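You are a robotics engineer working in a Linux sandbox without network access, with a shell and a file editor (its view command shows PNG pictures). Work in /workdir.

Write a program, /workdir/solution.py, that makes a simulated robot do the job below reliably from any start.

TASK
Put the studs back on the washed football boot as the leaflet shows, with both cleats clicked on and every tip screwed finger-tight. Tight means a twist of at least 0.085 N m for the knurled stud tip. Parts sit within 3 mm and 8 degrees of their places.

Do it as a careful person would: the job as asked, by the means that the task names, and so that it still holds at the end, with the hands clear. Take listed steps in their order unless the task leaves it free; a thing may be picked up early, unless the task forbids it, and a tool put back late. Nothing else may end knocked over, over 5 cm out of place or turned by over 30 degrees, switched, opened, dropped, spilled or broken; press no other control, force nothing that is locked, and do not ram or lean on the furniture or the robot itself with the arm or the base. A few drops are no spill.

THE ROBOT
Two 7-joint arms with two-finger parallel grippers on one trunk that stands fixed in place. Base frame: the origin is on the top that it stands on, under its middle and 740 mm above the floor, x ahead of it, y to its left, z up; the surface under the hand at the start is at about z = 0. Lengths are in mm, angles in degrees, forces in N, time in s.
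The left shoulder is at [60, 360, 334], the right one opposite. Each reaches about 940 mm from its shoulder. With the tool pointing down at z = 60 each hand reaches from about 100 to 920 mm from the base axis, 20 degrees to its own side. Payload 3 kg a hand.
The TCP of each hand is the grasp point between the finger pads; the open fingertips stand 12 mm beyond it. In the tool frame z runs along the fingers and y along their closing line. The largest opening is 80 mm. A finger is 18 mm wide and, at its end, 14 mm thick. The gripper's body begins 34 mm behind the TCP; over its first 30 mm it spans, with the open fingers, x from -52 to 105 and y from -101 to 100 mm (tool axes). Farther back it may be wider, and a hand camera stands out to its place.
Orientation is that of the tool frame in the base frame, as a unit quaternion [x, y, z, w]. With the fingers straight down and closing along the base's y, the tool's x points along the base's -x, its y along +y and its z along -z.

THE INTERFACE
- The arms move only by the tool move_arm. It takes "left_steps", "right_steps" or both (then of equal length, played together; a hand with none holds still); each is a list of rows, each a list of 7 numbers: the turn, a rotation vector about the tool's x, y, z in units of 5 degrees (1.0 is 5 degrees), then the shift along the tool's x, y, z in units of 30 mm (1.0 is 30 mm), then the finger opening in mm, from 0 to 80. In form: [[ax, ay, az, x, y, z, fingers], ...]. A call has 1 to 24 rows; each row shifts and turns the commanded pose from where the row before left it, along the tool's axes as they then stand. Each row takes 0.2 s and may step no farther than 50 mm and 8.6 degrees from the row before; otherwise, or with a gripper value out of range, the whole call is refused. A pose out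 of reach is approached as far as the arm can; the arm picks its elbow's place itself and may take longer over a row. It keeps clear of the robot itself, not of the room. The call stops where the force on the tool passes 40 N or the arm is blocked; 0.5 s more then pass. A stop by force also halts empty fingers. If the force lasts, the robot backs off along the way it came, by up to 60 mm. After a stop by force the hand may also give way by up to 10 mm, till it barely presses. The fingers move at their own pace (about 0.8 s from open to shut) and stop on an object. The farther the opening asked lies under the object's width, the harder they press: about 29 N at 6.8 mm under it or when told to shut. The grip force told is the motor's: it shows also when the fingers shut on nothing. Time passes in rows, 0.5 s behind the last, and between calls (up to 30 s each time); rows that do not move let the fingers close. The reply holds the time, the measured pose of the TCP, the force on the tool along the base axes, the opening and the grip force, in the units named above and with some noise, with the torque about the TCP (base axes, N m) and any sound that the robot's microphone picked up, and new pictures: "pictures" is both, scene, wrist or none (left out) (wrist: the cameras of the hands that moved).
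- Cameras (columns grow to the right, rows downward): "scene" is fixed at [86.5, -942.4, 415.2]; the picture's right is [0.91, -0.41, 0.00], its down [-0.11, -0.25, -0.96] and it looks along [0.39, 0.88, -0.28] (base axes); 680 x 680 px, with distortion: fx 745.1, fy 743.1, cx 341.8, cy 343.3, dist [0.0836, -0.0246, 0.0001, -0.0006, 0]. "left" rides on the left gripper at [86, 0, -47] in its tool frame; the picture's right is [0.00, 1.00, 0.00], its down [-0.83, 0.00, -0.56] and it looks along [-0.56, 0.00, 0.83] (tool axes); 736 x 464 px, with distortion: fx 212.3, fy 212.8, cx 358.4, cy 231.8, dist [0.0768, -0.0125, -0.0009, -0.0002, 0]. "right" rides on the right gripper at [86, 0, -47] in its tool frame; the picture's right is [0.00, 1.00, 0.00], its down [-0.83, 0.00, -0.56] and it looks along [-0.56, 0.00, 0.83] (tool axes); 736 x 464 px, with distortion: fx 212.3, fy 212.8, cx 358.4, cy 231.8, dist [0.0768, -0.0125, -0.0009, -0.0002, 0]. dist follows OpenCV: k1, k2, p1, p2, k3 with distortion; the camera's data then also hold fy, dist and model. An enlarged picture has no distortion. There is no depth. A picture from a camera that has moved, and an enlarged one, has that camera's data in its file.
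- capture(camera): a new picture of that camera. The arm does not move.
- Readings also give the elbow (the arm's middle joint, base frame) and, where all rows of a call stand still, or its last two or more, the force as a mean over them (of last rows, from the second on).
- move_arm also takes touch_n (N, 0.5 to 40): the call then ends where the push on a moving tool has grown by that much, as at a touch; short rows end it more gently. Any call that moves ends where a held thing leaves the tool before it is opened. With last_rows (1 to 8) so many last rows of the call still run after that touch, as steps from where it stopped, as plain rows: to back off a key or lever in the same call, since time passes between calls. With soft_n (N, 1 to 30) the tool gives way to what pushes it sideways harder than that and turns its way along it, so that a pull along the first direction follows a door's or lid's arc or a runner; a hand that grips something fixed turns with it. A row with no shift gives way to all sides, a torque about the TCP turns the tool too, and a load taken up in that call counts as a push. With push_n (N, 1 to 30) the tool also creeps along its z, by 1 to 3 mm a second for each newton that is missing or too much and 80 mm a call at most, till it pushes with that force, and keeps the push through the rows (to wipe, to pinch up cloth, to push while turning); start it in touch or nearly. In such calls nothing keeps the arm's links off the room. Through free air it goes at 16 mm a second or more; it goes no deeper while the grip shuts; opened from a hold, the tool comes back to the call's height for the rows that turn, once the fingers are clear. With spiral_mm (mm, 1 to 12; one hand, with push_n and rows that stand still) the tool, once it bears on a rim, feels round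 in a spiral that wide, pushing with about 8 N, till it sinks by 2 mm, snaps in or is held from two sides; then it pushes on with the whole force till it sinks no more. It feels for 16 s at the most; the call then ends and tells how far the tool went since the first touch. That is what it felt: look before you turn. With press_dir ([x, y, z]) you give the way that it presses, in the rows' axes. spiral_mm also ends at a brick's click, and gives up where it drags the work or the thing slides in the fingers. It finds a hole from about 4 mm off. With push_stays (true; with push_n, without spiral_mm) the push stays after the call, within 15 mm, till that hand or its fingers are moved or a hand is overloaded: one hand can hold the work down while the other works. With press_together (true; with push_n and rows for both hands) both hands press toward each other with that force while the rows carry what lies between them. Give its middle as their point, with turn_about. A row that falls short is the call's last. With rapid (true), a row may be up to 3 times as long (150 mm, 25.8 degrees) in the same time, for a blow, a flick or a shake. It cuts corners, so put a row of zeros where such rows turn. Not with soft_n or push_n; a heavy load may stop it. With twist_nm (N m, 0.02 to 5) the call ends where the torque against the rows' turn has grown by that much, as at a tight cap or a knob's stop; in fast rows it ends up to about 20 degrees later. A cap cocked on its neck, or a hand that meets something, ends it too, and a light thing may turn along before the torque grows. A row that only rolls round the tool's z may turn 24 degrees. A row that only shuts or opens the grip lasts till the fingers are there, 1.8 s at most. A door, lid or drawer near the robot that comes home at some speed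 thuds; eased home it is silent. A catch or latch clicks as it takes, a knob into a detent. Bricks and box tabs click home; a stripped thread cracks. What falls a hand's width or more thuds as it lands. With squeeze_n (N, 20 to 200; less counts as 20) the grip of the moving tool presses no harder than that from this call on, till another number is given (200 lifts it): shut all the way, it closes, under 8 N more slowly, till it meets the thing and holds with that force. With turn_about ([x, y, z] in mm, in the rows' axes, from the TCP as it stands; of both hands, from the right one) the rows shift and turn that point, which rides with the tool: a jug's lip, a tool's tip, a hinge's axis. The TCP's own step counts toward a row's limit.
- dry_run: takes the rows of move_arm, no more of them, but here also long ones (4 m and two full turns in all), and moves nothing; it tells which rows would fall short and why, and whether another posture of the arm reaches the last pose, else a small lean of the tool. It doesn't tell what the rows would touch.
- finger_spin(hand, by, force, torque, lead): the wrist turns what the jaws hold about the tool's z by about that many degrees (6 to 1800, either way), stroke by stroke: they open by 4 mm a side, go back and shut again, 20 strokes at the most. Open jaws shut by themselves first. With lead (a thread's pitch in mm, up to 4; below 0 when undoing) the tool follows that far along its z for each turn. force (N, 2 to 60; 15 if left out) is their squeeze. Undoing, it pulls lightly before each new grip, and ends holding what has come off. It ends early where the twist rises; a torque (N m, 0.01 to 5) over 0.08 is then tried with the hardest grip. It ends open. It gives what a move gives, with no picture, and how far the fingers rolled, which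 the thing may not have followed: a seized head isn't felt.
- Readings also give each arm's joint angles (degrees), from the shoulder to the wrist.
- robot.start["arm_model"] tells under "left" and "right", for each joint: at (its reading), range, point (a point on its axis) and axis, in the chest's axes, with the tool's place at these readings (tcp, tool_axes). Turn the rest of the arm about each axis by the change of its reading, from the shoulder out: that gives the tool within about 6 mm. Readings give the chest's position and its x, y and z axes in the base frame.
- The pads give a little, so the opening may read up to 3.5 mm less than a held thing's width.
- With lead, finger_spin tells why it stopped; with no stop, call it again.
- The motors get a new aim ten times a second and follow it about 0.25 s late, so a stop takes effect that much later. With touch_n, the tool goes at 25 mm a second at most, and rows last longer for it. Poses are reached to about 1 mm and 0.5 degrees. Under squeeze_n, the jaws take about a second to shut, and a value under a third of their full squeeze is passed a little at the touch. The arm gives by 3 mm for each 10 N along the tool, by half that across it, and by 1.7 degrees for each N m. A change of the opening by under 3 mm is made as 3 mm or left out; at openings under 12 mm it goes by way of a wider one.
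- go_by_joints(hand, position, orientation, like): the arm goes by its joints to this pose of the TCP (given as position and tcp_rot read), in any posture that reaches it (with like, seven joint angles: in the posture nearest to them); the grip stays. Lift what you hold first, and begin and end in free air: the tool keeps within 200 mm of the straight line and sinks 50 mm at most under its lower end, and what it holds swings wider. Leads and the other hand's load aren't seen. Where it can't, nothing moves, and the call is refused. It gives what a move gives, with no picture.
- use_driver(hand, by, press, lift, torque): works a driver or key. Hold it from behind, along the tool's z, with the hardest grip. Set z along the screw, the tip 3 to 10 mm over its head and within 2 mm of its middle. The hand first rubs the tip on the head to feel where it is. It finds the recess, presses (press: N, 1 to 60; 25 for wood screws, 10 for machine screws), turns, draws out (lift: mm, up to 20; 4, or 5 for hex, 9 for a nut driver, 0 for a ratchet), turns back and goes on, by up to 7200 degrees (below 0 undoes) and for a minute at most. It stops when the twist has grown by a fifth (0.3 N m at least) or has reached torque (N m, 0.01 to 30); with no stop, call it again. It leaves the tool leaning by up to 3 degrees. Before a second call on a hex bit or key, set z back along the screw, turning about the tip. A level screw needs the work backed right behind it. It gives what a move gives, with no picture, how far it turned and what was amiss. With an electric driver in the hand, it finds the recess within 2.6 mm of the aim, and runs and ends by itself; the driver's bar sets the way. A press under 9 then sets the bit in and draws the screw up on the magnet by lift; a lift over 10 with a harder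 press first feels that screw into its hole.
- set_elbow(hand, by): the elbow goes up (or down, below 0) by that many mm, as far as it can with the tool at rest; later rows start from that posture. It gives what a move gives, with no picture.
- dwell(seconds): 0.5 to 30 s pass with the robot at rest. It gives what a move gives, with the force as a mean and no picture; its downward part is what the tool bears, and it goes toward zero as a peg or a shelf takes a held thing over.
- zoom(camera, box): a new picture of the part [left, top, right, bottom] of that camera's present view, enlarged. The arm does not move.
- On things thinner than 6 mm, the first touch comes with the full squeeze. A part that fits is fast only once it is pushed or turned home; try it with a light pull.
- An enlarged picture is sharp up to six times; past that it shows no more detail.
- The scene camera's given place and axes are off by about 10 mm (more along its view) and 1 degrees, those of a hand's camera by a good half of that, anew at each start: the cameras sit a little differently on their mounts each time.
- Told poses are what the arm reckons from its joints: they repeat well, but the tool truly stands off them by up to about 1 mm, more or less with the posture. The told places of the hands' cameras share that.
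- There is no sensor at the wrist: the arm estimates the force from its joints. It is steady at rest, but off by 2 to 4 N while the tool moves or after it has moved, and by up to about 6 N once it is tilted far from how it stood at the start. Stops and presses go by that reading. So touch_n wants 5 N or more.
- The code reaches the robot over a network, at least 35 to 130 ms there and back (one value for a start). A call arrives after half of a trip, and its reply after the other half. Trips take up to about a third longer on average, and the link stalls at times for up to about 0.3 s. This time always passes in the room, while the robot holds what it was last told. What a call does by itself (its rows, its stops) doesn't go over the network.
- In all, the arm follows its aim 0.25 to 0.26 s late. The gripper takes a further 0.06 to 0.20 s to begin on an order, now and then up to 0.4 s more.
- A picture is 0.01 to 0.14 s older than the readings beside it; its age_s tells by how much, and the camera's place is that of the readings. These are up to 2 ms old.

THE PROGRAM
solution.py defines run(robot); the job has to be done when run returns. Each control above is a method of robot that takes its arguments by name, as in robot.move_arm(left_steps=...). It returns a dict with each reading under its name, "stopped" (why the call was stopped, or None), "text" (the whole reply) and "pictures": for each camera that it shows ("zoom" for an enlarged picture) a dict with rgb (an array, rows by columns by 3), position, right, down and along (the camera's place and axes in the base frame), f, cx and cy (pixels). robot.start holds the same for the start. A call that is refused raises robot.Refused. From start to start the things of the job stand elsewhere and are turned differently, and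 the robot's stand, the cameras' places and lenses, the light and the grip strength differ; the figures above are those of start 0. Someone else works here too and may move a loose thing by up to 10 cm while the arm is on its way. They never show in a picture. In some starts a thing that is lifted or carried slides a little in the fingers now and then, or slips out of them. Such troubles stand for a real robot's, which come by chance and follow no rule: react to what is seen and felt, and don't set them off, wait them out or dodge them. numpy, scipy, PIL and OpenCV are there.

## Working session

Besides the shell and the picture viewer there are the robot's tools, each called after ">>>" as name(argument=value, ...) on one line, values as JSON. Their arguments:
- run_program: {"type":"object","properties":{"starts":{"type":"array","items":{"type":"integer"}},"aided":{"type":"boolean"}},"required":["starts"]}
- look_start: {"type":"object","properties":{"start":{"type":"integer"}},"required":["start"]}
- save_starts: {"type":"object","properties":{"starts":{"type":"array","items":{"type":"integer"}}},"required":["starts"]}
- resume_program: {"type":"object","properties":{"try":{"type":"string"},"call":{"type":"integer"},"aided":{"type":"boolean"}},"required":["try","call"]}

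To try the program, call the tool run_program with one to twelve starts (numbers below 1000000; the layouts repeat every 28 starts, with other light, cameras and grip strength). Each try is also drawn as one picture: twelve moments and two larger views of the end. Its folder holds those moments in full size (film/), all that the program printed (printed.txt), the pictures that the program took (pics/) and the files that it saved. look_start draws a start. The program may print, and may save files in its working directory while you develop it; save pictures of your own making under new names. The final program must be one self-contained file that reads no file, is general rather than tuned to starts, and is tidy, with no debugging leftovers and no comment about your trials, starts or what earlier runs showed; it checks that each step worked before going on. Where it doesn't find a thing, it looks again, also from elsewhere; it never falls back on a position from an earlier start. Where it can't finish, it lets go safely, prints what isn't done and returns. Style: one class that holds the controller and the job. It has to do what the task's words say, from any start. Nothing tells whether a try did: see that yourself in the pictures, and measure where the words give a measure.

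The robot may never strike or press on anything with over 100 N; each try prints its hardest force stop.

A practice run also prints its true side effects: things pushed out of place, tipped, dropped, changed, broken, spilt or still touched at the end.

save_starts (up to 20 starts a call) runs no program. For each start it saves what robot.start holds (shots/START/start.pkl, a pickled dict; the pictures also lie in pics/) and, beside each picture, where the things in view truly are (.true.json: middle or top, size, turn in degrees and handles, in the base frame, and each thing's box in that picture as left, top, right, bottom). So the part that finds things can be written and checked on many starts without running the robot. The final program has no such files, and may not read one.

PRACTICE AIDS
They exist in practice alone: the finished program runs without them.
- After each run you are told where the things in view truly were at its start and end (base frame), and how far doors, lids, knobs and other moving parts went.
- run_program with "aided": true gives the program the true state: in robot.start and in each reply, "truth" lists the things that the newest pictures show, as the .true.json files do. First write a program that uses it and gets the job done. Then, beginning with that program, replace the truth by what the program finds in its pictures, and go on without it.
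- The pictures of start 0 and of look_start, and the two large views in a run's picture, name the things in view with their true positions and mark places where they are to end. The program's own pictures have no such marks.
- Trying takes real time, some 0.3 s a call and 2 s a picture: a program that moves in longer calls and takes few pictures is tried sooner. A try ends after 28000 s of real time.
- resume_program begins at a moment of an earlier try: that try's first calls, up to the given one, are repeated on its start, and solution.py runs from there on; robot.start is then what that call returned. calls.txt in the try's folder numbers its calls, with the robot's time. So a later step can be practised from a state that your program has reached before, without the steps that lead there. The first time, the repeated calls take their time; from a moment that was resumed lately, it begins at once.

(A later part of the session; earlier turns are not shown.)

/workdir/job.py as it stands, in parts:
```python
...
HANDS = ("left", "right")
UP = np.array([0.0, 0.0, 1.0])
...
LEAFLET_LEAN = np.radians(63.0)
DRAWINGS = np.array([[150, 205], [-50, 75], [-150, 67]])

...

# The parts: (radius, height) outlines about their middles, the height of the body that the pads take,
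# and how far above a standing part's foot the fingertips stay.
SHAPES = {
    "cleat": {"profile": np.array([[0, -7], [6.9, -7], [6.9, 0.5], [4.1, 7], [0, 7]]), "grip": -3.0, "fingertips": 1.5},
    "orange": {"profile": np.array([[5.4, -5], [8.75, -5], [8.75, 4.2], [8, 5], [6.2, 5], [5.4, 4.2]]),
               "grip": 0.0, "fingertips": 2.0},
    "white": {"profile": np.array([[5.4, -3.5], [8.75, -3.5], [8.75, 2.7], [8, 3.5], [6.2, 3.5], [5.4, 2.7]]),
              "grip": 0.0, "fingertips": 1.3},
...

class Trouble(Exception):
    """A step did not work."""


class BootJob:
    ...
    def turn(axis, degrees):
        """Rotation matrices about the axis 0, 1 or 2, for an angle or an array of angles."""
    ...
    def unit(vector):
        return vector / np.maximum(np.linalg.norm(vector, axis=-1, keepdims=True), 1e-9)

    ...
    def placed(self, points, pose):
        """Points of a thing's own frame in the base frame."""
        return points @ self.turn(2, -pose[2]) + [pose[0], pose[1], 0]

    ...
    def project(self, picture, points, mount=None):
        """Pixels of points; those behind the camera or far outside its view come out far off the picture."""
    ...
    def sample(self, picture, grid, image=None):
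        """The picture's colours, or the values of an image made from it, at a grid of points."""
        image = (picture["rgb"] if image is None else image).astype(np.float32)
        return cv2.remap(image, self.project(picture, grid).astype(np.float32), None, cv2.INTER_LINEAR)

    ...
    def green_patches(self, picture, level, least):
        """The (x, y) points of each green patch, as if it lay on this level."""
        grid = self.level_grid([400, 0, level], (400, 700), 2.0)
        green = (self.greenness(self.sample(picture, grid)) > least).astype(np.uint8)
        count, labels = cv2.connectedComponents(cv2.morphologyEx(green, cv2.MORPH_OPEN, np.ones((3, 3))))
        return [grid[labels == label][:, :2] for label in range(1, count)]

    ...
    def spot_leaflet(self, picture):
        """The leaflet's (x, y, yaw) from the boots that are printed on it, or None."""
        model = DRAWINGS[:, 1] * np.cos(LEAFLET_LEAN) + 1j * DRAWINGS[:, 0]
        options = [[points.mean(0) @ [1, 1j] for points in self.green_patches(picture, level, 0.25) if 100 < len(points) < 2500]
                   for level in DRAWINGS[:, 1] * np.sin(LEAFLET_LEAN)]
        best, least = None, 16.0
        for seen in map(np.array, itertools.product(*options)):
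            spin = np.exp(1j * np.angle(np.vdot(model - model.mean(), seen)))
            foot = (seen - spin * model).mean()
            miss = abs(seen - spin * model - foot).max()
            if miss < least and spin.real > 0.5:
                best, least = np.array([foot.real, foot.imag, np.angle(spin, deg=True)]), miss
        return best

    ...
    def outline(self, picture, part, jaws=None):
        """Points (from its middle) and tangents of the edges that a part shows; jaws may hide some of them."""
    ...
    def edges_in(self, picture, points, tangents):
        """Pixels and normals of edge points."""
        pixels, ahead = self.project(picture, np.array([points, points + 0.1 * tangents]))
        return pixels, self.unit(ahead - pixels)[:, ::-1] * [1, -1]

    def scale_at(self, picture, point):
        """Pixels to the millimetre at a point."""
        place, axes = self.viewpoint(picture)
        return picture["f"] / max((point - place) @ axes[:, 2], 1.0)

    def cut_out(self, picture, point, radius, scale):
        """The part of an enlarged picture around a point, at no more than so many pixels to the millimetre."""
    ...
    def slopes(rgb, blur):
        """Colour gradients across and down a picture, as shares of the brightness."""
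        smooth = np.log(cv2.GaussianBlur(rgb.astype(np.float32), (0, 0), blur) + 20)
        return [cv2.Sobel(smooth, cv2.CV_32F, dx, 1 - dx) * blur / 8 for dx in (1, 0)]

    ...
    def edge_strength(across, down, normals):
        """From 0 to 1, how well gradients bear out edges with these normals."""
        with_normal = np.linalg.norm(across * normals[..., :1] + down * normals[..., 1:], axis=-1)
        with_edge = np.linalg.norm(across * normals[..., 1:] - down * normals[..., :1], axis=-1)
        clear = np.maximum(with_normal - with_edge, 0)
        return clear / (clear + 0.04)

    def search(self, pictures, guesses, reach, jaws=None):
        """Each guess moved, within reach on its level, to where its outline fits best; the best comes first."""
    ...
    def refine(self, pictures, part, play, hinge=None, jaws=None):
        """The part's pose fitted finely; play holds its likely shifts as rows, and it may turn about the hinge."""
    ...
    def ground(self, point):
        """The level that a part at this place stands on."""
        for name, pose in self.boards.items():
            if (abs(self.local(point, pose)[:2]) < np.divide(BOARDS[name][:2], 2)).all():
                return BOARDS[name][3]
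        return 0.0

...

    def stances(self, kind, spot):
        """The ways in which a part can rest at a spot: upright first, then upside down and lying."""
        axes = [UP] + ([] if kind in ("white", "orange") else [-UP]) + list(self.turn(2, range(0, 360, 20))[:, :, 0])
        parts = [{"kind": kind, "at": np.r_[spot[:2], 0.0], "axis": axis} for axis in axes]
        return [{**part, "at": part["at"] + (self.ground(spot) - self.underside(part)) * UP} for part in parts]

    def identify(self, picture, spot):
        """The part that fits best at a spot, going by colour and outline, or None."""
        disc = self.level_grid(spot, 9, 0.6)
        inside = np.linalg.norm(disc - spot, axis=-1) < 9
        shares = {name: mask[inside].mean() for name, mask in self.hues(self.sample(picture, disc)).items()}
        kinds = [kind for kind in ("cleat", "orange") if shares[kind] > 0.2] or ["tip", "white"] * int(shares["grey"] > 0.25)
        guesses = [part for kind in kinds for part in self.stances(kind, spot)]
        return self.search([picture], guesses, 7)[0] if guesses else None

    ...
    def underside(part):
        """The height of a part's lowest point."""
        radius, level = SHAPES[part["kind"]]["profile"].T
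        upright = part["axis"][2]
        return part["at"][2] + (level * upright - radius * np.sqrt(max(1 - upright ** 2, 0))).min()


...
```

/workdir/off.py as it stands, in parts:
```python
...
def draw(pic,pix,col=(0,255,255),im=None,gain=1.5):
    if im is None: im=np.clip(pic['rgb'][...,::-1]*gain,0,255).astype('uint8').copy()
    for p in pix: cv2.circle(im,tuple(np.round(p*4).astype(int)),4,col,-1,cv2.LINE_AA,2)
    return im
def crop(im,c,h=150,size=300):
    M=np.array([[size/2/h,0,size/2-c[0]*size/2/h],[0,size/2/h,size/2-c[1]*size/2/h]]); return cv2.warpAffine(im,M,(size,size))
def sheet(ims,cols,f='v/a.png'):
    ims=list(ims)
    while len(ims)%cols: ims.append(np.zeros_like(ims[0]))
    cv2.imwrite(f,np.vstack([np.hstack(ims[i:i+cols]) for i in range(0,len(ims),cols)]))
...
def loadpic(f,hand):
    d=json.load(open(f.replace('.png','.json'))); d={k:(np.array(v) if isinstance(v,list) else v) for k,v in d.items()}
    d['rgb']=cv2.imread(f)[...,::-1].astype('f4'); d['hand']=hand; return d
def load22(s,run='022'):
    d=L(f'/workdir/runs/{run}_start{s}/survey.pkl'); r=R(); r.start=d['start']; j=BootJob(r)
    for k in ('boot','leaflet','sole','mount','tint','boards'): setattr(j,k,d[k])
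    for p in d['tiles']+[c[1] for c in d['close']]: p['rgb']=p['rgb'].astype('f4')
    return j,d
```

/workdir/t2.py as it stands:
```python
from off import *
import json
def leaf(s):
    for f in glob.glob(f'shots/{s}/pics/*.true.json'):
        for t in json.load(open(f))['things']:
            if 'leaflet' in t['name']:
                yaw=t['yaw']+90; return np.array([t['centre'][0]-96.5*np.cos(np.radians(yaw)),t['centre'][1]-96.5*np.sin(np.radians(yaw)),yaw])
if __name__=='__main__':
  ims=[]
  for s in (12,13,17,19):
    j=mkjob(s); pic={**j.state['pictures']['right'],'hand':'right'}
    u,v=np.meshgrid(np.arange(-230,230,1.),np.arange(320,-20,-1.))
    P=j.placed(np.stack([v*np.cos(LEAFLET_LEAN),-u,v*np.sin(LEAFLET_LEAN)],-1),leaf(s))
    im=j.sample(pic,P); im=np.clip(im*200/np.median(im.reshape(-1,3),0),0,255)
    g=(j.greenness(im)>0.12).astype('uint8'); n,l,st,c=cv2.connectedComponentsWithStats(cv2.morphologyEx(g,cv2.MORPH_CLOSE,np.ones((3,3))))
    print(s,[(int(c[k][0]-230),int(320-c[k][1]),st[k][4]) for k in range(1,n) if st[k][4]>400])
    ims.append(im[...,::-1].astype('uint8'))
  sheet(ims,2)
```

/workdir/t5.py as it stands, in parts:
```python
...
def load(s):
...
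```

```bash
cd /workdir && cat dbg.py pre0.py off.py mk.sh exp5.py; cat t6.py | head -60
```

```text
# ---- development only ----
import pickle, time
class Dev(BootJob):
    npic = 0
    def truth(self):
        return self.robot.start.get('truth') or []
    def brief(self, hand):
        s = self.state
        extra = [l for l in s['text'].split('\n') if not l.startswith(('left_', 'right_', 'chest', 'clock', 'left joints', 'right joints', 'truth', 'stops so far'))]; extra = [l[:150].split('; the commanded')[0] for l in extra]
        return f"t={s['clock']} p={s[hand+'_position']} F={s[hand+'_ft_force']} M={s[hand+'_moment']} w={s[hand+'_width']} g={s[hand+'_grasp_force']} {extra or ''}"
    def save(self, pic, name, **kw):
        pickle.dump({**pic, 'mount': self.mount[pic['hand']], 'pose': self.pose(pic['hand']), **kw}, open(name + '.pkl', 'wb'))
        cv2.imwrite(name + '.png', pic['rgb'][..., ::-1])

def setup0(robot):
    np.set_printoptions(suppress=True, precision=2)
    if 'left' not in robot.start['pictures'] or 'right' not in robot.start['pictures']:
        robot.start['pictures'] = {h: robot.capture(camera=h)['pictures'][h] for h in HANDS}
    if 'arm_model' not in robot.start:
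        robot.start['arm_model'] = pickle.load(open('/workdir/shots/0/start.pkl', 'rb'))['arm_model']
    j = Dev(robot)
    j.boot = np.array([289.4, -49.6, 0]); j.leaflet = np.array([548, -286, 5.])
    j.mount = {'left': np.array([-8.68, 2.22, 5.08, .22, -.09, .37]), 'right': np.array([2.14, 2.65, .33, .26, .37, -.27])}
    j.sole = {'left': np.array([289.87, -49.13, -.16, .13]), 'right': np.array([288.86, -50.15, -.04, -.22])}
    return j

def goto(j, h, p, A):
    j.travel(h, j.best_posture(h, np.array(p, float), A, 5)[0])
def home_in(j, h, p, A, n=4):
    for k in range(n):
        e = p - j.pose(h)[0]
        print('   err', e, round(j.angle_between(A, j.pose(h)[1]), 2))
        if np.linalg.norm(e) < 0.3: break
        j.glide(h, p, A)

def pick(j, h, kind, at, name, axis=UP, tilts=(0,), yaws=range(0, 360, 15)):
    part = {'kind': kind, 'at': np.array(at, float), 'axis': np.array(axis, float)}
    w = 32 if kind in ('white', 'orange') else 28
    plans = [p for t in tilts for y in yaws for p in j.access([h], j.grip_place(part, j.attitude(y, t)), j.attitude(y, t), w, part['at'])]
    plan = min(plans, key=lambda p: p['cost']); A = plan['axes']
    j.park(j.other(h)); j.fingers(h, w); j.travel(h, plan['door'])
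    if len(plan['places']) > 5: j.glide(h, plan['places'][4], A)
    pic = j.zoom(h, part['at'], 20); j.save(pic, name + '_look', part=part)
    f = j.refine([pic], j.search([pic], [part], 4)[0], np.diag([3, 3, 0.2])); print(name, 'seen', f['at'], round(f['fit'], 2), len(plans), round(plan['cost'], 2))
    p = j.grip_place(f, A)
    j.glide(h, p + 8 * UP, A); j.glide(h, p, A, touch_n=8)
    j.fingers(h, 0); print('shut', j.brief(h))
    P, A1 = j.pose(h); rel = (f['at'] - P) @ A1; ax = f['axis'] @ A1; rel[1] = 0
    j.glide(h, p + 8 * UP, A); j.glide(h, plan['places'][-1], A)
    P, A1 = j.pose(h); g = {**f, 'at': P + A1 @ rel, 'axis': A1 @ ax}
    pic = j.zoom(h, g['at'], 12); j.save(pic, name + '_held', part=g, w=j.state[h + '_width'])
    g = j.refine([pic], g, (A1 * [2, 0.5, 0.7]).T, jaws=(P, A1, j.state[h + '_width']))
    print('held', rel, (g['at'] - P) @ A1, round(g['fit'], 2))
    return rel
def show(j, h, name):
    o = j.other(h)
    A = j.attitude(0); P = np.array([400., 0, 420]); goto(j, h, P + [0, 30 * (h == 'left') - 15, 0], j.attitude(90 if h == 'right' else -90) )

def over(j, h, seat, rel, zmid, yaw):
    A = j.attitude(yaw); p = np.r_[seat[:2], zmid] - A @ rel
    goto(j, h, p + 45 * UP, A); j.glide(h, p + 30 * UP, A)
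    return p, A
def rings(j, h, idx, name):
    pic = j.zoom(h, j.on_sole(h, BUSHES[idx]), 14); j.save(pic, name, sole=j.sole[h])
    for k in idx:
        r, q = j.bush_ring(pic, j.on_sole(h, BUSHES[k]), 5); print('  ring', k, r - j.on_sole(h, BUSHES[k]), round(q, 2))
import pickle, cv2, numpy as np, importlib, glob, time
from job import *
np.set_printoptions(suppress=True, precision=2, linewidth=160)
L=lambda f:pickle.load(open(f,'rb'))
class R: Refused=RuntimeError
def mkjob(s=0):
    r=R(); r.start=L(f'/workdir/shots/{s}/start.pkl'); return BootJob(r)
def draw(pic,pix,col=(0,255,255),im=None,gain=1.5):
    if im is None: im=np.clip(pic['rgb'][...,::-1]*gain,0,255).astype('uint8').copy()
    for p in pix: cv2.circle(im,tuple(np.round(p*4).astype(int)),4,col,-1,cv2.LINE_AA,2)
    return im
def crop(im,c,h=150,size=300):
    M=np.array([[size/2/h,0,size/2-c[0]*size/2/h],[0,size/2/h,size/2-c[1]*size/2/h]]); return cv2.warpAffine(im,M,(size,size))
def sheet(ims,cols,f='v/a.png'):
    ims=list(ims)
    while len(ims)%cols: ims.append(np.zeros_like(ims[0]))
    cv2.imwrite(f,np.vstack([np.hstack(ims[i:i+cols]) for i in range(0,len(ims),cols)]))
import json, os
def loadpic(f,hand):
    d=json.load(open(f.replace('.png','.json'))); d={k:(np.array(v) if isinstance(v,list) else v) for k,v in d.items()}
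    d['rgb']=cv2.imread(f)[...,::-1].astype('f4'); d['hand']=hand; return d
def load22(s,run='022'):
    d=L(f'/workdir/runs/{run}_start{s}/survey.pkl'); r=R(); r.start=d['start']; j=BootJob(r)
    for k in ('boot','leaflet','sole','mount','tint','boards'): setattr(j,k,d[k])
    for p in d['tiles']+[c[1] for c in d['close']]: p['rgb']=p['rgb'].astype('f4')
    return j,d
#!/bin/bash
cat job.py dbg.py $1 > solution.py
def run(robot):
    np.set_printoptions(suppress=True, precision=1)
    j = Dev(robot); T={}; t0=time.time()
    def note(r):
        for t in r.get('truth') or []: T[(t['name'], tuple(t['centre']))]=t
    note(robot.start)
    for h in ('right','left'):
        j.get_bearings(h); note(j.state)
    print(j.sole, j.leaflet, round(time.time()-t0))
    tiles=[]
    for dx,dy in ((-100,0),(70,250),(120,0),(70,-250)):
        tiles+=j.tiles(np.r_[j.boot[:2]+[dx,dy],0]); note(robot.capture(camera=tiles[-1]['hand']))
    j.find_boards(tiles); print(j.boards,len(tiles), round(time.time()-t0))
    parts=[t for t in T.values() if t['size'][0]<30]
    chosen=[t for t in parts if t['tilt']]+[[t for t in parts if k in t['name'] and not t['tilt']][i] for k,i in (('tip',0),('tip',1),('cleat',0),('orange',0),('white',0))]
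    close=[]
    for t in chosen:
        c=np.array(t['centre'],float)
        h=min(HANDS,key=lambda h: abs(np.linalg.norm((c-j.shoulder[h])[:2])-480)); j.park(j.other(h))
        for yaws,tilts in ((range(0,180,20),(0,)),(range(180,360,20),(-15,0))):
            q=j.vantage(h,c,(135,160,200),yaws,tilts)
            if q is None: continue
            j.travel(h,q); j.call('dwell',seconds=.5); close.append((t,j.zoom(h,c,20)))
    for p in tiles+[c[1] for c in close]: p['rgb']=p['rgb'].astype('f2')
    pickle.dump(dict(tiles=tiles,close=close,truth=list(T.values()),start=robot.start,**{k:getattr(j,k) for k in ('boot','leaflet','sole','mount','tint','boards')}),open('survey.pkl','wb'))
    print(len(close),round(time.time()-t0))
from t2 import *
for s in (8,11,16,20,24):
    j,d=load22(s)
    for h in HANDS:
        f=[f for f in sorted(glob.glob(f'runs/022_start{s}/pics/*_{h}.png')) if '000' not in f][0]
        pic=loadpic(f,h); pic['rgb']/=j.tint[h]; pic.setdefault('f',pic.get('fx'))
        u,v=np.meshgrid(np.arange(-230,230,1.),np.arange(-20,320,1.))
        P=j.placed(np.stack([v*np.cos(LEAFLET_LEAN),u,v*np.sin(LEAFLET_LEAN)],-1),leaf(s))
        g=(j.greenness(j.sample(pic,P))>0.25).astype('uint8'); n,l,st,c=cv2.connectedComponentsWithStats(cv2.morphologyEx(g,cv2.MORPH_OPEN,np.ones((5,5))))
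        r=j.spot_leaflet(pic)
        print(s,h,[(int(c[k][0]-230),int(c[k][1]-20)) for k in range(1,n) if st[k][4]>900], None if r is None else (r-leaf(s)).round(1), j.spot_boot(pic)-j.boot if j.spot_boot(pic) is not None else None)
j=mkjob(26); pic=loadpic('runs/022_start26/pics/004_right.png','right'); pic['rgb']/=[.9,1.02,1.08]; pic.setdefault('f',pic.get('fx')); print(j.spot_boot(pic))
```

View /workdir/start0/pics/000_scene.png

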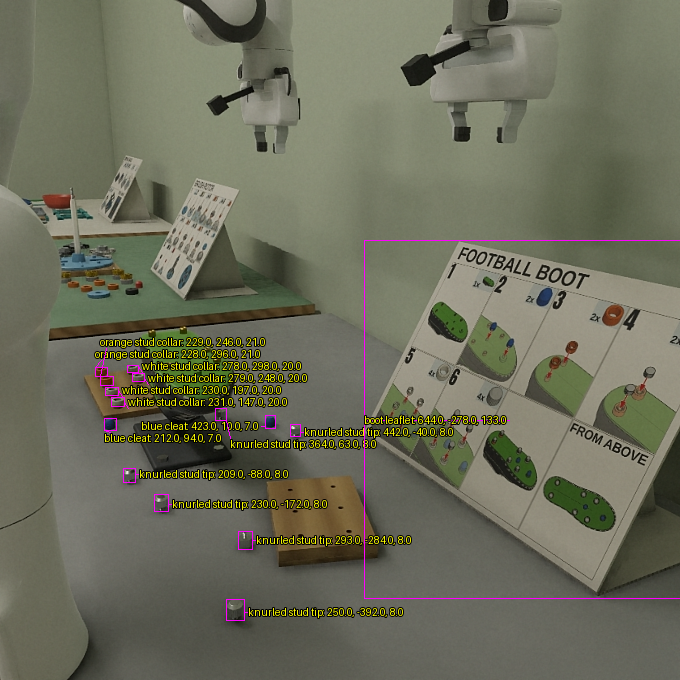

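```bash
cd /workdir && cat > t7.py <<'EOF'
from off import *
ims=[]
for s in (8,11,16,20,24):
    j,d=load22(s)
    for t,p in d['close']:
        c=np.array(t['centre'],float)
        px=j.project(p,c); sc=j.scale_at(p,c)
        im=np.clip(p['rgb'][...,::-1]*1.3,0,255).astype('uint8')
        im=crop(im,px,h=16*sc,size=170)
        cv2.putText(im,f"{s} {t['name'][:9]} {t['tilt']:.0f} {sc:.1f}",(2,12),0,0.4,(0,255,255))
        ims.append(im)
print(len(ims)); print(d['close'][0][0])
sheet(ims,9)
EOF
python t7.py
```

```text
56
{'name': 'knurled stud tip', 'centre': [384.0, 48.0, 7.0], 'size': [14.0, 14.0, 16.0], 'yaw': -95.0, 'tilt': 90, 'foot_top_z': [-2.0, 16.0]}
```

View /workdir/v/a.png

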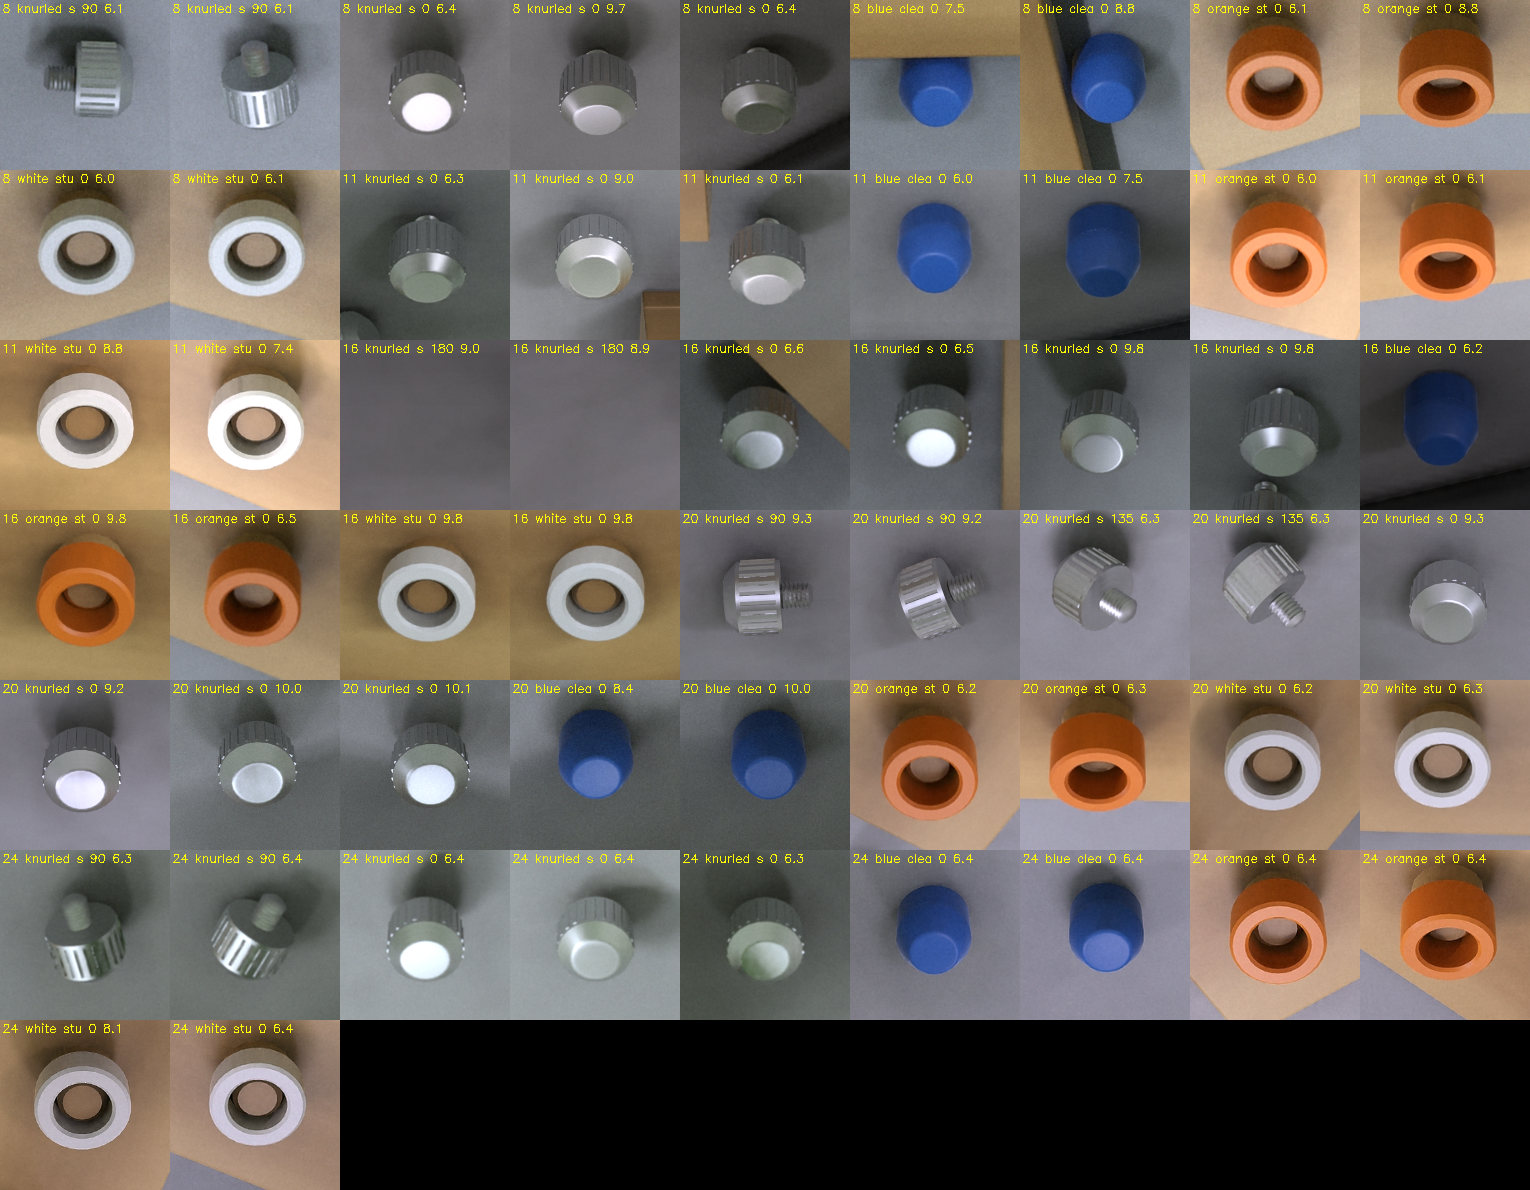

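```bash
cd /workdir && cat > t8.py <<'EOF'
from off import *
for s in (8,11,16,20,24):
    j,d=load22(s)
    print(s,[(t['name'][:3],*[int(x) for x in t['centre']],t['tilt']) for t in d['truth'] if t['size'][0]<30 and ('tip' in t['name'] or 'cleat' in t['name'])])
from collections import Counter
for s in range(28):
    T={}
    for f in glob.glob(f'shots/{s}/pics/*.true.json'):
        x=json.load(open(f)); x=x if isinstance(x,list) else x.get('things',x)
        for t in x: T[(t['name'],tuple(t['centre']))]=t
    odd=[(t['name'][:9],t['centre'],t.get('tilt')) for t in T.values() if t['size'][0]<30 and t.get('tilt')]
    if odd: print(s,odd)
EOF
python t8.py; ls runs/022_start16; cat runs/022_start16/printed.txt | cut -c1-300 | tail -20
```

```text
8 [('blu', 473, 186, 7, 0), ('blu', 314, 150, 7, 0), ('knu', 382, -354, 8, 0), ('knu', 216, 20, 8, 0), ('knu', 421, -144, 8, 0), ('knu', 189, -134, 7, 90), ('knu', 418, -189, 8, 0), ('knu', 392, -82, 8, 0)]
11 [('blu', 208, 7, 7, 0), ('blu', 381, 240, 7, 0), ('knu', 250, -165, 7, 90), ('knu', 225, -136, 8, 0), ('knu', 255, -385, 8, 0), ('knu', 327, -396, 8, 0), ('knu', 270, -438, 8, 0), ('knu', 400, -257, 8, 0)]
16 [('blu', 216, 110, 7, 0), ('blu', 219, 156, 7, 0), ('knu', 346, -112, 8, 0), ('knu', 237, -245, 8, 0), ('knu', 398, -186, 8, 180), ('knu', 379, -264, 8, 0), ('knu', 237, -277, 8, 0), ('knu', 396, -155, 8, 0)]
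20 [('blu', 418, 4, 7, 0), ('knu', 411, -225, 7, 90), ('knu', 415, -177, 8, 0), ('knu', 423, 79, 8, 0), ('blu', 222, 369, 7, 0), ('knu', 196, -160, 8, 0), ('knu', 330, -326, 9, 135), ('knu', 255, -364, 8, 0)]
24 [('blu', 215, 171, 7, 0), ('blu', 385, 229, 7, 0), ('knu', 384, 48, 7, 90), ('knu', 213, -256, 8, 0), ('knu', 351, -191, 8, 0), ('knu', 296, -198, 8, 0), ('knu', 424, -92, 8, 0), ('knu', 439, -54, 8, 0)]
0 [('knurled s', [293.0, -284.0, 8.0], 180)]
8 [('knurled s', [189.0, -134.0, 7.0], 90)]
11 [('knurled s', [250.0, -165.0, 7.0], 90)]
16 [('knurled s', [398.0, -186.0, 8.0], 180)]
20 [('knurled s', [411.0, -225.0, 7.0], 90)]
24 [('knurled s', [384.0, 48.0, 7.0], 90)]
26 [('knurled s', [166.0, 190.0, 7.0], 90)]
calls.txt
film
film.png
pics
printed.txt
solution.py
survey.pkl
{'right': array([289.4,  50.3,  -0.3,   0.2]), 'left': array([290.9,  51.4,   0.1,   0.2])} [ 523.7 -199.8    8. ] 35
{'peg board': array([434.2, 251. ,  82.1]), 'block': array([ 319.4, -200.6,   90. ])} 16 73
11 125
```

```bash
cd /workdir
cat > t9.py <<'EOF'
from off import *
import job
KIND=lambda n:'tip' if 'tip' in n else 'cleat' if 'cleat' in n else n.split()[0]
data=[]
for s in (8,11,16,20,24):
    j,d=load22(s)
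    for t,p in d['close']:
        if t['tilt']==180: continue
        k=KIND(t['name']); c=np.array(t['centre'],float)
        axes=[UP] if not t['tilt'] else [j.turn(2,a)@j.turn(1,t['tilt'])@UP for a in range(0,360,10)]
        G=[{'kind':k,'at':np.r_[c[:2],0.],'axis':a} for a in axes]
        G=[{**g,'at':g['at']+(j.ground(c)-j.underside(g))*UP} for g in G]
        p=j.cut_out(p,c,22,12)
        f=j.refine([p],j.search([p],G,3)[0],np.diag([3,3,.05]),hinge=UP if t['tilt'] else None)
        data.append((j,p,f,t))
pickle.dump([(s_,p,f,t,j.mount) for s_,(j,p,f,t) in enumerate(data)],open('v/close.pkl','wb'))
for it in range(2):
  for k in SHAPES:
    D=[x for x in data if x[2]['kind']==k]
    print(k,len(D),'fit',np.mean([x[2]['fit'] for x in D]).round(3),'off',np.std([x[2]['at'][:2]-x[3]['centre'][:2] for x in D],axis=0))
    S=[j.slopes(p['rgb'],0.9) for j,p,f,t in D]
    prof=SHAPES[k]['profile']=SHAPES[k]['profile'].astype(float)
    for i,(r,h) in enumerate(prof.copy()):
        if r==0: continue
        dd=np.arange(-.8,.81,.1); tot=np.zeros((len(dd),len(dd))); n=0
        for (j,p,f,t),sl in zip(D,S):
            P,T=j.outline(p,f); hh=P@f['axis']; rad=P-hh[:,None]*f['axis']; m=(abs(hh-h)<1e-3)&(abs(np.linalg.norm(rad,axis=1)-r)<1e-3)
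            if m.sum()<3: continue
            Q=f['at']+P[m]+dd[:,None,None,None]*j.unit(rad[m])+dd[None,:,None,None]*f['axis']
            px=j.project(p,Q).reshape(len(dd)**2,-1,2).astype('f4'); _,N=j.edges_in(p,f['at']+P[m],T[m])
            a,b=(cv2.remap(x,px,None,cv2.INTER_LINEAR) for x in sl)
            tot+=j.edge_strength(a,b,N[None]).sum(1).reshape(tot.shape); n+=m.sum()
        if n:
            a,b=np.unravel_index(tot.argmax(),tot.shape); print('  ',(r,h),'->',(round(r+dd[a],2),round(h+dd[b],2)),round(tot[8,8]/n,2),round(tot.max()/n,2),n//len(D))
  break
ims=[]
for j,p,f,t in data:
    if t['tilt'] or len(ims)<0 or np.random.RandomState(int(f['at'][0]*10)).rand()<.25:
        P,T=j.outline(p,f); im=np.clip(p['rgb'][...,::-1]*1.3,0,255).astype('uint8'); c=j.project(p,f['at']); sc=j.scale_at(p,f['at'])
        im=crop(im,c,h=13*sc,size=250); px=(j.project(p,P+f['at'])-c)*125/13/sc+125
        ims.append(draw(p,px,im=im))
sheet(ims[:18],6)
EOF
python t9.py
```

```text
cleat 9 fit 0.611 off [0.65 0.27]
   (np.float64(6.9), np.float64(-7.0)) -> (np.float64(6.9), np.float64(-7.0)) 0.62 0.62 25
   (np.float64(6.9), np.float64(0.5)) -> (np.float64(7.0), np.float64(0.6)) 0.46 0.48 35
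   (np.float64(4.1), np.float64(7.0)) -> (np.float64(4.3), np.float64(6.8)) 0.58 0.63 28
orange 10 fit 0.659 off [0.65 0.68]
   (np.float64(5.4), np.float64(-5.0)) -> (np.float64(5.9), np.float64(-4.2)) 0.45 0.59 8
   (np.float64(8.75), np.float64(-5.0)) -> (np.float64(8.85), np.float64(-4.5)) 0.69 0.74 31
   (np.float64(8.75), np.float64(4.2)) -> (np.float64(8.95), np.float64(4.4)) 0.63 0.72 58
   (np.float64(8.0), np.float64(5.0)) -> (np.float64(8.4), np.float64(5.0)) 0.38 0.67 56
   (np.float64(6.2), np.float64(5.0)) -> (np.float64(5.5), np.float64(4.3)) 0.74 0.84 43
   (np.float64(5.4), np.float64(4.2)) -> (np.float64(5.5), np.float64(4.3)) 0.81 0.83 37
white 10 fit 0.587 off [0.5  0.34]
   (np.float64(5.4), np.float64(-3.5)) -> (np.float64(5.8), np.float64(-2.7)) 0.34 0.65 14
   (np.float64(8.75), np.float64(-3.5)) -> (np.float64(8.95), np.float64(-3.2)) 0.67 0.73 31
   (np.float64(8.75), np.float64(2.7)) -> (np.float64(8.95), np.float64(2.7)) 0.61 0.79 61
   (np.float64(8.0), np.float64(3.5)) -> (np.float64(8.8), np.float64(2.7)) 0.18 0.68 56
   (np.float64(6.2), np.float64(3.5)) -> (np.float64(5.5), np.float64(2.7)) 0.59 0.88 43
   (np.float64(5.4), np.float64(2.7)) -> (np.float64(5.5), np.float64(2.7)) 0.87 0.88 37
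tip 25 fit 0.545 off [0.8 0.6]
   (np.float64(2.4), np.float64(-8.0)) -> (np.float64(2.5), np.float64(-7.7)) 0.39 0.48 6
   (np.float64(2.4), np.float64(-2.5)) -> (np.float64(2.0), np.float64(-2.3)) 0.55 0.63 2
   (np.float64(6.85), np.float64(-2.5)) -> (np.float64(6.85), np.float64(-2.5)) 0.54 0.54 29
   (np.float64(6.85), np.float64(5.5)) -> (np.float64(6.85), np.float64(5.6)) 0.53 0.54 38
   (np.float64(4.4), np.float64(8.3)) -> (np.float64(4.4), np.float64(8.1)) 0.58 0.6 25
```

View /workdir/v/a.png

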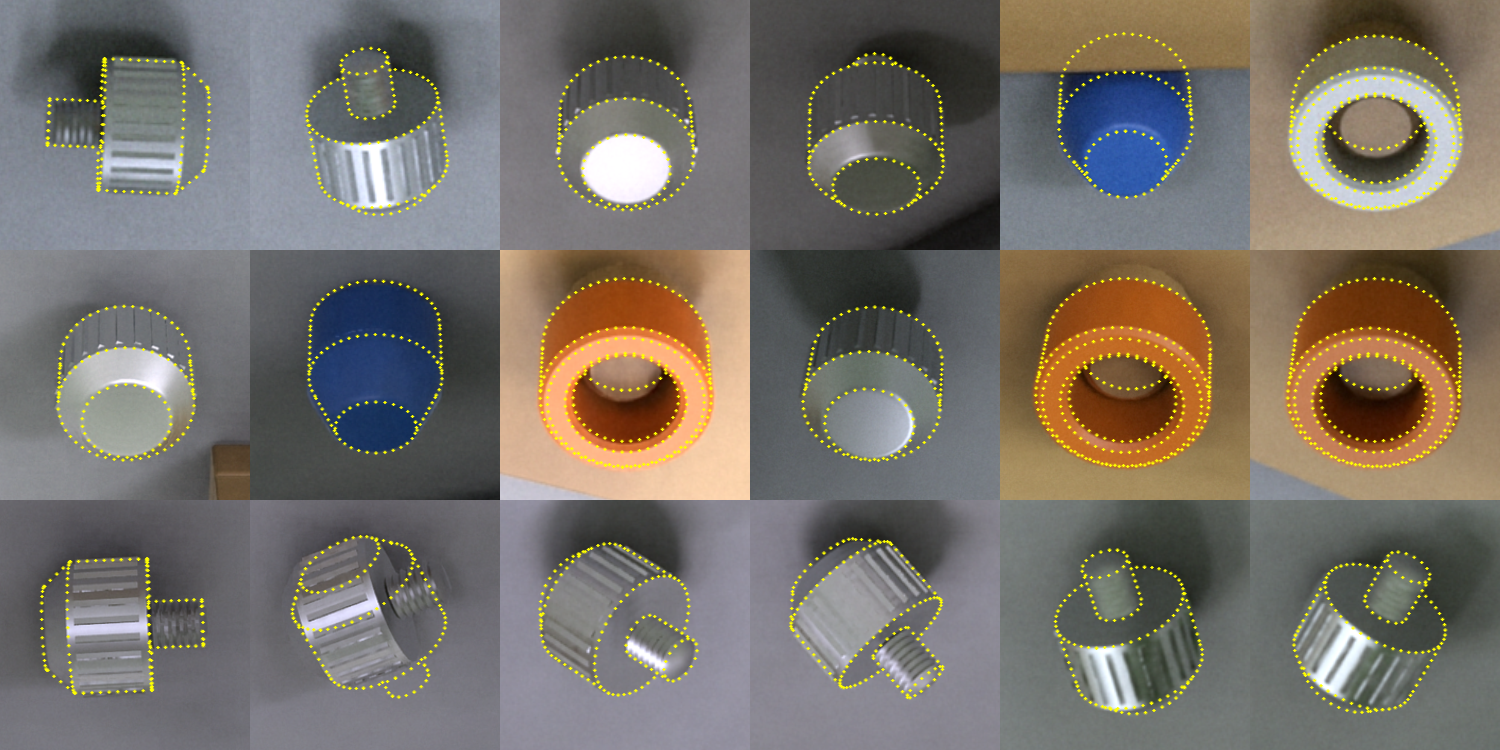

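```bash
cd /workdir && python - <<'EOF'
import re
s=open('job.py').read()
a=s.index('# The parts: (radius'); b=s.index('class Trouble')
s=s[:a]+'''# The parts: (radius, height) outlines about their middles; the tilts at which they can rest; the height of the
# body that the pads take; how far above a standing part's foot the fingertips stay; the opening that they read.
SHAPES = {
    "cleat": {"profile": np.array([[0, -1], [3.2, -1], [3.2, -7], [7, -7], [7, 0.6], [4.3, 7], [0, 7]]),
              "tilts": (0, 90, 113, 180), "grip": -3.0, "fingertips": 1.5, "width": 12.8},
    "orange": {"profile": np.array([[5.5, -4.3], [6.2, -5], [8.3, -5], [8.95, -4.3], [8.95, 4.3], [8.3, 5], [6.2, 5],
                                    [5.5, 4.3]]),
               "tilts": (0, 90), "grip": 0.0, "fingertips": 2.0, "width": 16.7},
    "white": {"profile": np.array([[5.5, -2.8], [6.2, -3.5], [8.3, -3.5], [8.95, -2.8], [8.95, 2.8], [8.3, 3.5],
                                   [6.2, 3.5], [5.5, 2.8]]),
              "tilts": (0, 90), "grip": 0.0, "fingertips": 1.3, "width": 16.7},
    "tip": {"profile": np.array([[0, -8], [2.45, -8], [2.45, -2.5], [6.85, -2.5], [6.85, 5.5], [4.4, 8], [0, 8]]),
            "tilts": (0, 51, 90, 135, 180), "grip": 1.5, "fingertips": 6.8, "width": 12.6},
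}


'''+s[b:]
s=s.replace('DRAWINGS = np.array([[150, 205], [-50, 75], [-150, 67]])','DRAWINGS = np.array([[150, 198], [-54, 75], [-151, 68]])').replace('level, 0.25) if 100','level, 0.2) if 100')
a=s.index('    def stances('); b=s.index('    def identify(')
s=s[:a]+'''    def stances(self, kind, spot, step=20):
        """The ways in which a part can rest at a spot, the upright one first."""
        axes = [self.turn(2, heading) @ self.turn(1, tilt) @ UP for tilt in SHAPES[kind]["tilts"]
                for heading in (range(0, 360, step) if tilt % 180 else [0])]
        parts = [{"kind": kind, "at": np.r_[spot[:2], 0.0], "axis": axis} for axis in axes]
        return [{**part, "at": part["at"] + (self.ground(spot) - self.underside(part)) * UP} for part in parts]

'''+s[b:]
open('job.py','w').write(s)
EOF
python t6.py | cut -c1-200
cat > t10.py <<'EOF'
from off import *
KIND=lambda n:'tip' if 'tip' in n else 'cleat' if 'cleat' in n else n.split()[0]
tl=lambda f:round(np.degrees(np.arccos(np.clip(f['axis'][2],-1,1))))
for s in (8,11,16,20,24):
    j,d=load22(s); out=[]
    for t,p in d['close']:
        k=KIND(t['name']); c=np.array(t['centre'],float); t0=time.time()
        F=j.search([p],j.stances(k,c),7); best={}
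        for f in F: best.setdefault(tl(f),f)
        R=[j.refine([j.cut_out(p,f['at'],18,7)],f,np.diag([3,3,.2]),hinge=UP if tl(f)%180 else None) for f in list(best.values())[:3]]
        if k=='tip' or tl(F[0]): print(s,k,t['tilt'],[(tl(f),round(float(f['fit']),2)) for f in list(best.values())[:3]],[(tl(f),round(float(f['fit']),2)) for f in R],(R[0]['at']-c).round(1),round(time.time()-t0,1))
EOF
python t10.py
```

```text
8 left [(-57, 73), (149, 197)] [-0.5  6.  -0.6] [-0.01  1.48  0.11]
8 right [(-159, 63)] None [ 1.88 -0.58 -3.83]
11 left [(-149, 68), (155, 198)] None [-0.86  3.49 -0.15]
11 right [(-152, 66), (151, 197)] [ 1.3  5.7 -0.2] [-0.86  2.49 -0.15]
16 left [(-52, 76), (-150, 71)] [-0.6 -6.8  1.6] [ 0.11 -0.35 -0.09]
16 right [(-157, 68), (150, 197)] [1.4 2.3 0.2] [-1.89 -2.35 -0.09]
20 left [(-146, 70), (-54, 76), (150, 198)] [2.1 1.4 0.2] [-0.18  1.39  0.05]
20 right [(-152, 68)] [ 4.3 12.4 -0.6] [-1.18  1.39  0.05]
24 left [(-151, 67), (-52, 74), (158, 200)] [ 0.8  4.  -0.4] [0.1  2.18 0.07]
24 right [(-160, 55), (150, 198)] [-3.7  6.2 -1.7] [-0.9   2.18  0.07]
[203.   1.   0.]
8 tip 90 [(90, 0.43), (51, 0.43), (135, 0.4)] [(90, 0.51), (51, 0.32), (135, 0.36)] [-0.5 -1.4 -0.2] 0.2
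8 tip 90 [(51, 0.48), (90, 0.46), (135, 0.46)] [(51, 0.35), (90, 0.54), (135, 0.38)] [ 6.3 -0.1 -0.1] 0.2
8 tip 0 [(0, 0.58), (90, 0.44), (180, 0.43)] [(0, 0.62), (90, 0.38), (180, 0.41)] [-0.7 -0.   0. ] 0.1
8 tip 0 [(0, 0.59), (90, 0.47), (180, 0.42)] [(0, 0.56), (90, 0.41), (180, 0.33)] [-0.5 -0.5  0.1] 0.2
8 tip 0 [(0, 0.55), (135, 0.43), (90, 0.43)] [(0, 0.57), (135, 0.37), (90, 0.38)] [-0.5 -1.1  0. ] 0.1
11 tip 0 [(0, 0.57), (51, 0.45), (90, 0.42)] [(0, 0.56), (51, 0.33), (90, 0.35)] [-0.2  0.4  0. ] 0.1
11 tip 0 [(0, 0.58), (180, 0.49), (51, 0.41)] [(0, 0.53), (180, 0.38), (51, 0.27)] [-0.6 -0.2  0.1] 0.2
11 tip 0 [(0, 0.65), (90, 0.48), (180, 0.45)] [(0, 0.6), (90, 0.37), (180, 0.38)] [-0.4 -0.3  0. ] 0.1
16 tip 180 [(51, 0.08), (135, 0.07), (90, 0.06)] [(51, 0.06), (135, 0.05), (90, 0.04)] [ 4.7  5.3 -1.1] 0.1
16 tip 180 [(135, 0.06), (90, 0.06), (51, 0.06)] [(135, 0.04), (90, 0.04), (51, 0.04)] [3.5 0.9 0.8] 0.1
16 tip 0 [(0, 0.58), (180, 0.5), (90, 0.4)] [(0, 0.55), (180, 0.41), (90, 0.34)] [0.6 0.5 0. ] 0.1
16 tip 0 [(0, 0.6), (180, 0.46), (90, 0.42)] [(0, 0.59), (180, 0.39), (90, 0.39)] [0.9 0.5 0. ] 0.1
16 tip 0 [(0, 0.57), (180, 0.5), (90, 0.39)] [(0, 0.55), (180, 0.42), (90, 0.33)] [0.6 0.6 0. ] 0.1
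16 tip 0 [(0, 0.63), (180, 0.46), (90, 0.45)] [(0, 0.59), (180, 0.35), (90, 0.33)] [ 1.1 -0.4  0. ] 0.1
20 tip 90 [(135, 0.43), (51, 0.4), (90, 0.4)] [(135, 0.37), (51, 0.35), (90, 0.52)] [-1.1 -3.6  1.7] 0.1
20 tip 90 [(135, 0.38), (51, 0.37), (90, 0.35)] [(135, 0.33), (51, 0.32), (90, 0.31)] [-0.6  0.6  1.8] 0.1
20 tip 135 [(135, 0.55), (51, 0.37), (180, 0.36)] [(135, 0.55), (51, 0.32), (180, 0.32)] [ 0.9  1.  -0.2] 0.1
20 tip 135 [(135, 0.51), (51, 0.4), (90, 0.35)] [(135, 0.52), (51, 0.33), (90, 0.31)] [ 1.6  1.  -0.2] 0.1
20 tip 0 [(0, 0.56), (180, 0.47), (135, 0.41)] [(0, 0.58), (180, 0.41), (135, 0.29)] [0.4 0.7 0. ] 0.1
20 tip 0 [(0, 0.58), (180, 0.45), (90, 0.43)] [(0, 0.65), (180, 0.44), (90, 0.41)] [0.  0.8 0. ] 0.1
20 tip 0 [(0, 0.55), (180, 0.42), (90, 0.39)] [(0, 0.57), (180, 0.39), (90, 0.35)] [ 1.1 -0.5  0. ] 0.1
20 tip 0 [(0, 0.6), (180, 0.46), (90, 0.41)] [(0, 0.56), (180, 0.42), (90, 0.35)] [ 1.2 -0.4  0.1] 0.1
24 tip 90 [(90, 0.5), (0, 0.41), (180, 0.39)] [(90, 0.52), (0, 0.36), (180, 0.34)] [ 0.3  0.1 -0.1] 0.1
24 tip 90 [(90, 0.5), (135, 0.4), (51, 0.38)] [(90, 0.55), (135, 0.32), (51, 0.33)] [ 0.4 -0.1 -0.2] 0.1
24 tip 0 [(0, 0.59), (180, 0.44), (90, 0.42)] [(0, 0.57), (180, 0.41), (90, 0.39)] [ 0.1 -0.1  0. ] 0.1
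24 tip 0 [(0, 0.53), (180, 0.41), (90, 0.34)] [(0, 0.5), (180, 0.37), (90, 0.33)] [0.1 0.2 0.1] 0.1
24 tip 0 [(0, 0.63), (180, 0.51), (90, 0.41)] [(0, 0.57), (180, 0.45), (90, 0.35)] [ 0.1 -0.   0. ] 0.1
```

```bash
cd /workdir && python - <<'EOF'
s=open('job.py').read()
a=s.index('        options = [[points.mean(0) @ [1, 1j]'); b=s.index('            spin = np.exp(1j')
s=s[:a]+'''        options = [[points.mean(0) @ [1, 1j] for least in (0.12, 0.16, 0.2, 0.25)
                    for points in self.green_patches(picture, level, least) if 150 < len(points) < 2000]
                   for level in DRAWINGS[:, 1] * np.sin(LEAFLET_LEAN)]
        best, least = None, 12.0
        for seen in map(np.array, itertools.product(*options)):
'''+s[b:]
open('job.py','w').write(s)
EOF
time python t6.py | cut -c1-200
cat > t11.py <<'EOF'
from t2 import *
ims=[]
for s in (8,11,16,20,24):
    j,d=load22(s)
    for h in HANDS:
        f=[f for f in sorted(glob.glob(f'runs/022_start{s}/pics/*_{h}.png')) if '000' not in f][0]
        pic=loadpic(f,h); pic['rgb']/=j.tint[h]; pic.setdefault('f',pic.get('fx'))
        u,v=np.meshgrid(np.arange(230,-230,-1.5),np.arange(320,-20,-1.5))
        P=j.placed(np.stack([v*np.cos(LEAFLET_LEAN),u,v*np.sin(LEAFLET_LEAN)],-1),leaf(s))
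        ims.append(np.clip(j.sample(pic,P)[...,::-1]*1.3,0,255).astype('uint8'))
sheet(ims,5)
EOF
python t11.py
```

```text
8 left [(-57, 73), (149, 197)] [-0.5  6.8 -0.5] [-0.01  1.48  0.11]
8 right [(-159, 63)] None [ 1.88 -0.58 -3.83]
11 left [(-149, 68), (155, 198)] None [-0.86  3.49 -0.15]
11 right [(-152, 66), (151, 197)] [-0.4  1.7 -0.3] [-0.86  2.49 -0.15]
16 left [(-52, 76), (-150, 71)] [-0.6 -7.6  1.7] [ 0.11 -0.35 -0.09]
16 right [(-157, 68), (150, 197)] [ 0.5 -1.3  0.2] [-1.89 -2.35 -0.09]
20 left [(-146, 70), (-54, 76), (150, 198)] [2.3 2.7 0.1] [-0.18  1.39  0.05]
20 right [(-152, 68)] None [-1.18  1.39  0.05]
24 left [(-151, 67), (-52, 74), (158, 200)] [ 0.8  4.7 -0.5] [0.1  2.18 0.07]
24 right [(-160, 55), (150, 198)] [-4.1  2.2 -1.7] [-0.9   2.18  0.07]
[203.   1.   0.]
real	0m5.253s
user	0m5.186s
sys	0m0.618s
```

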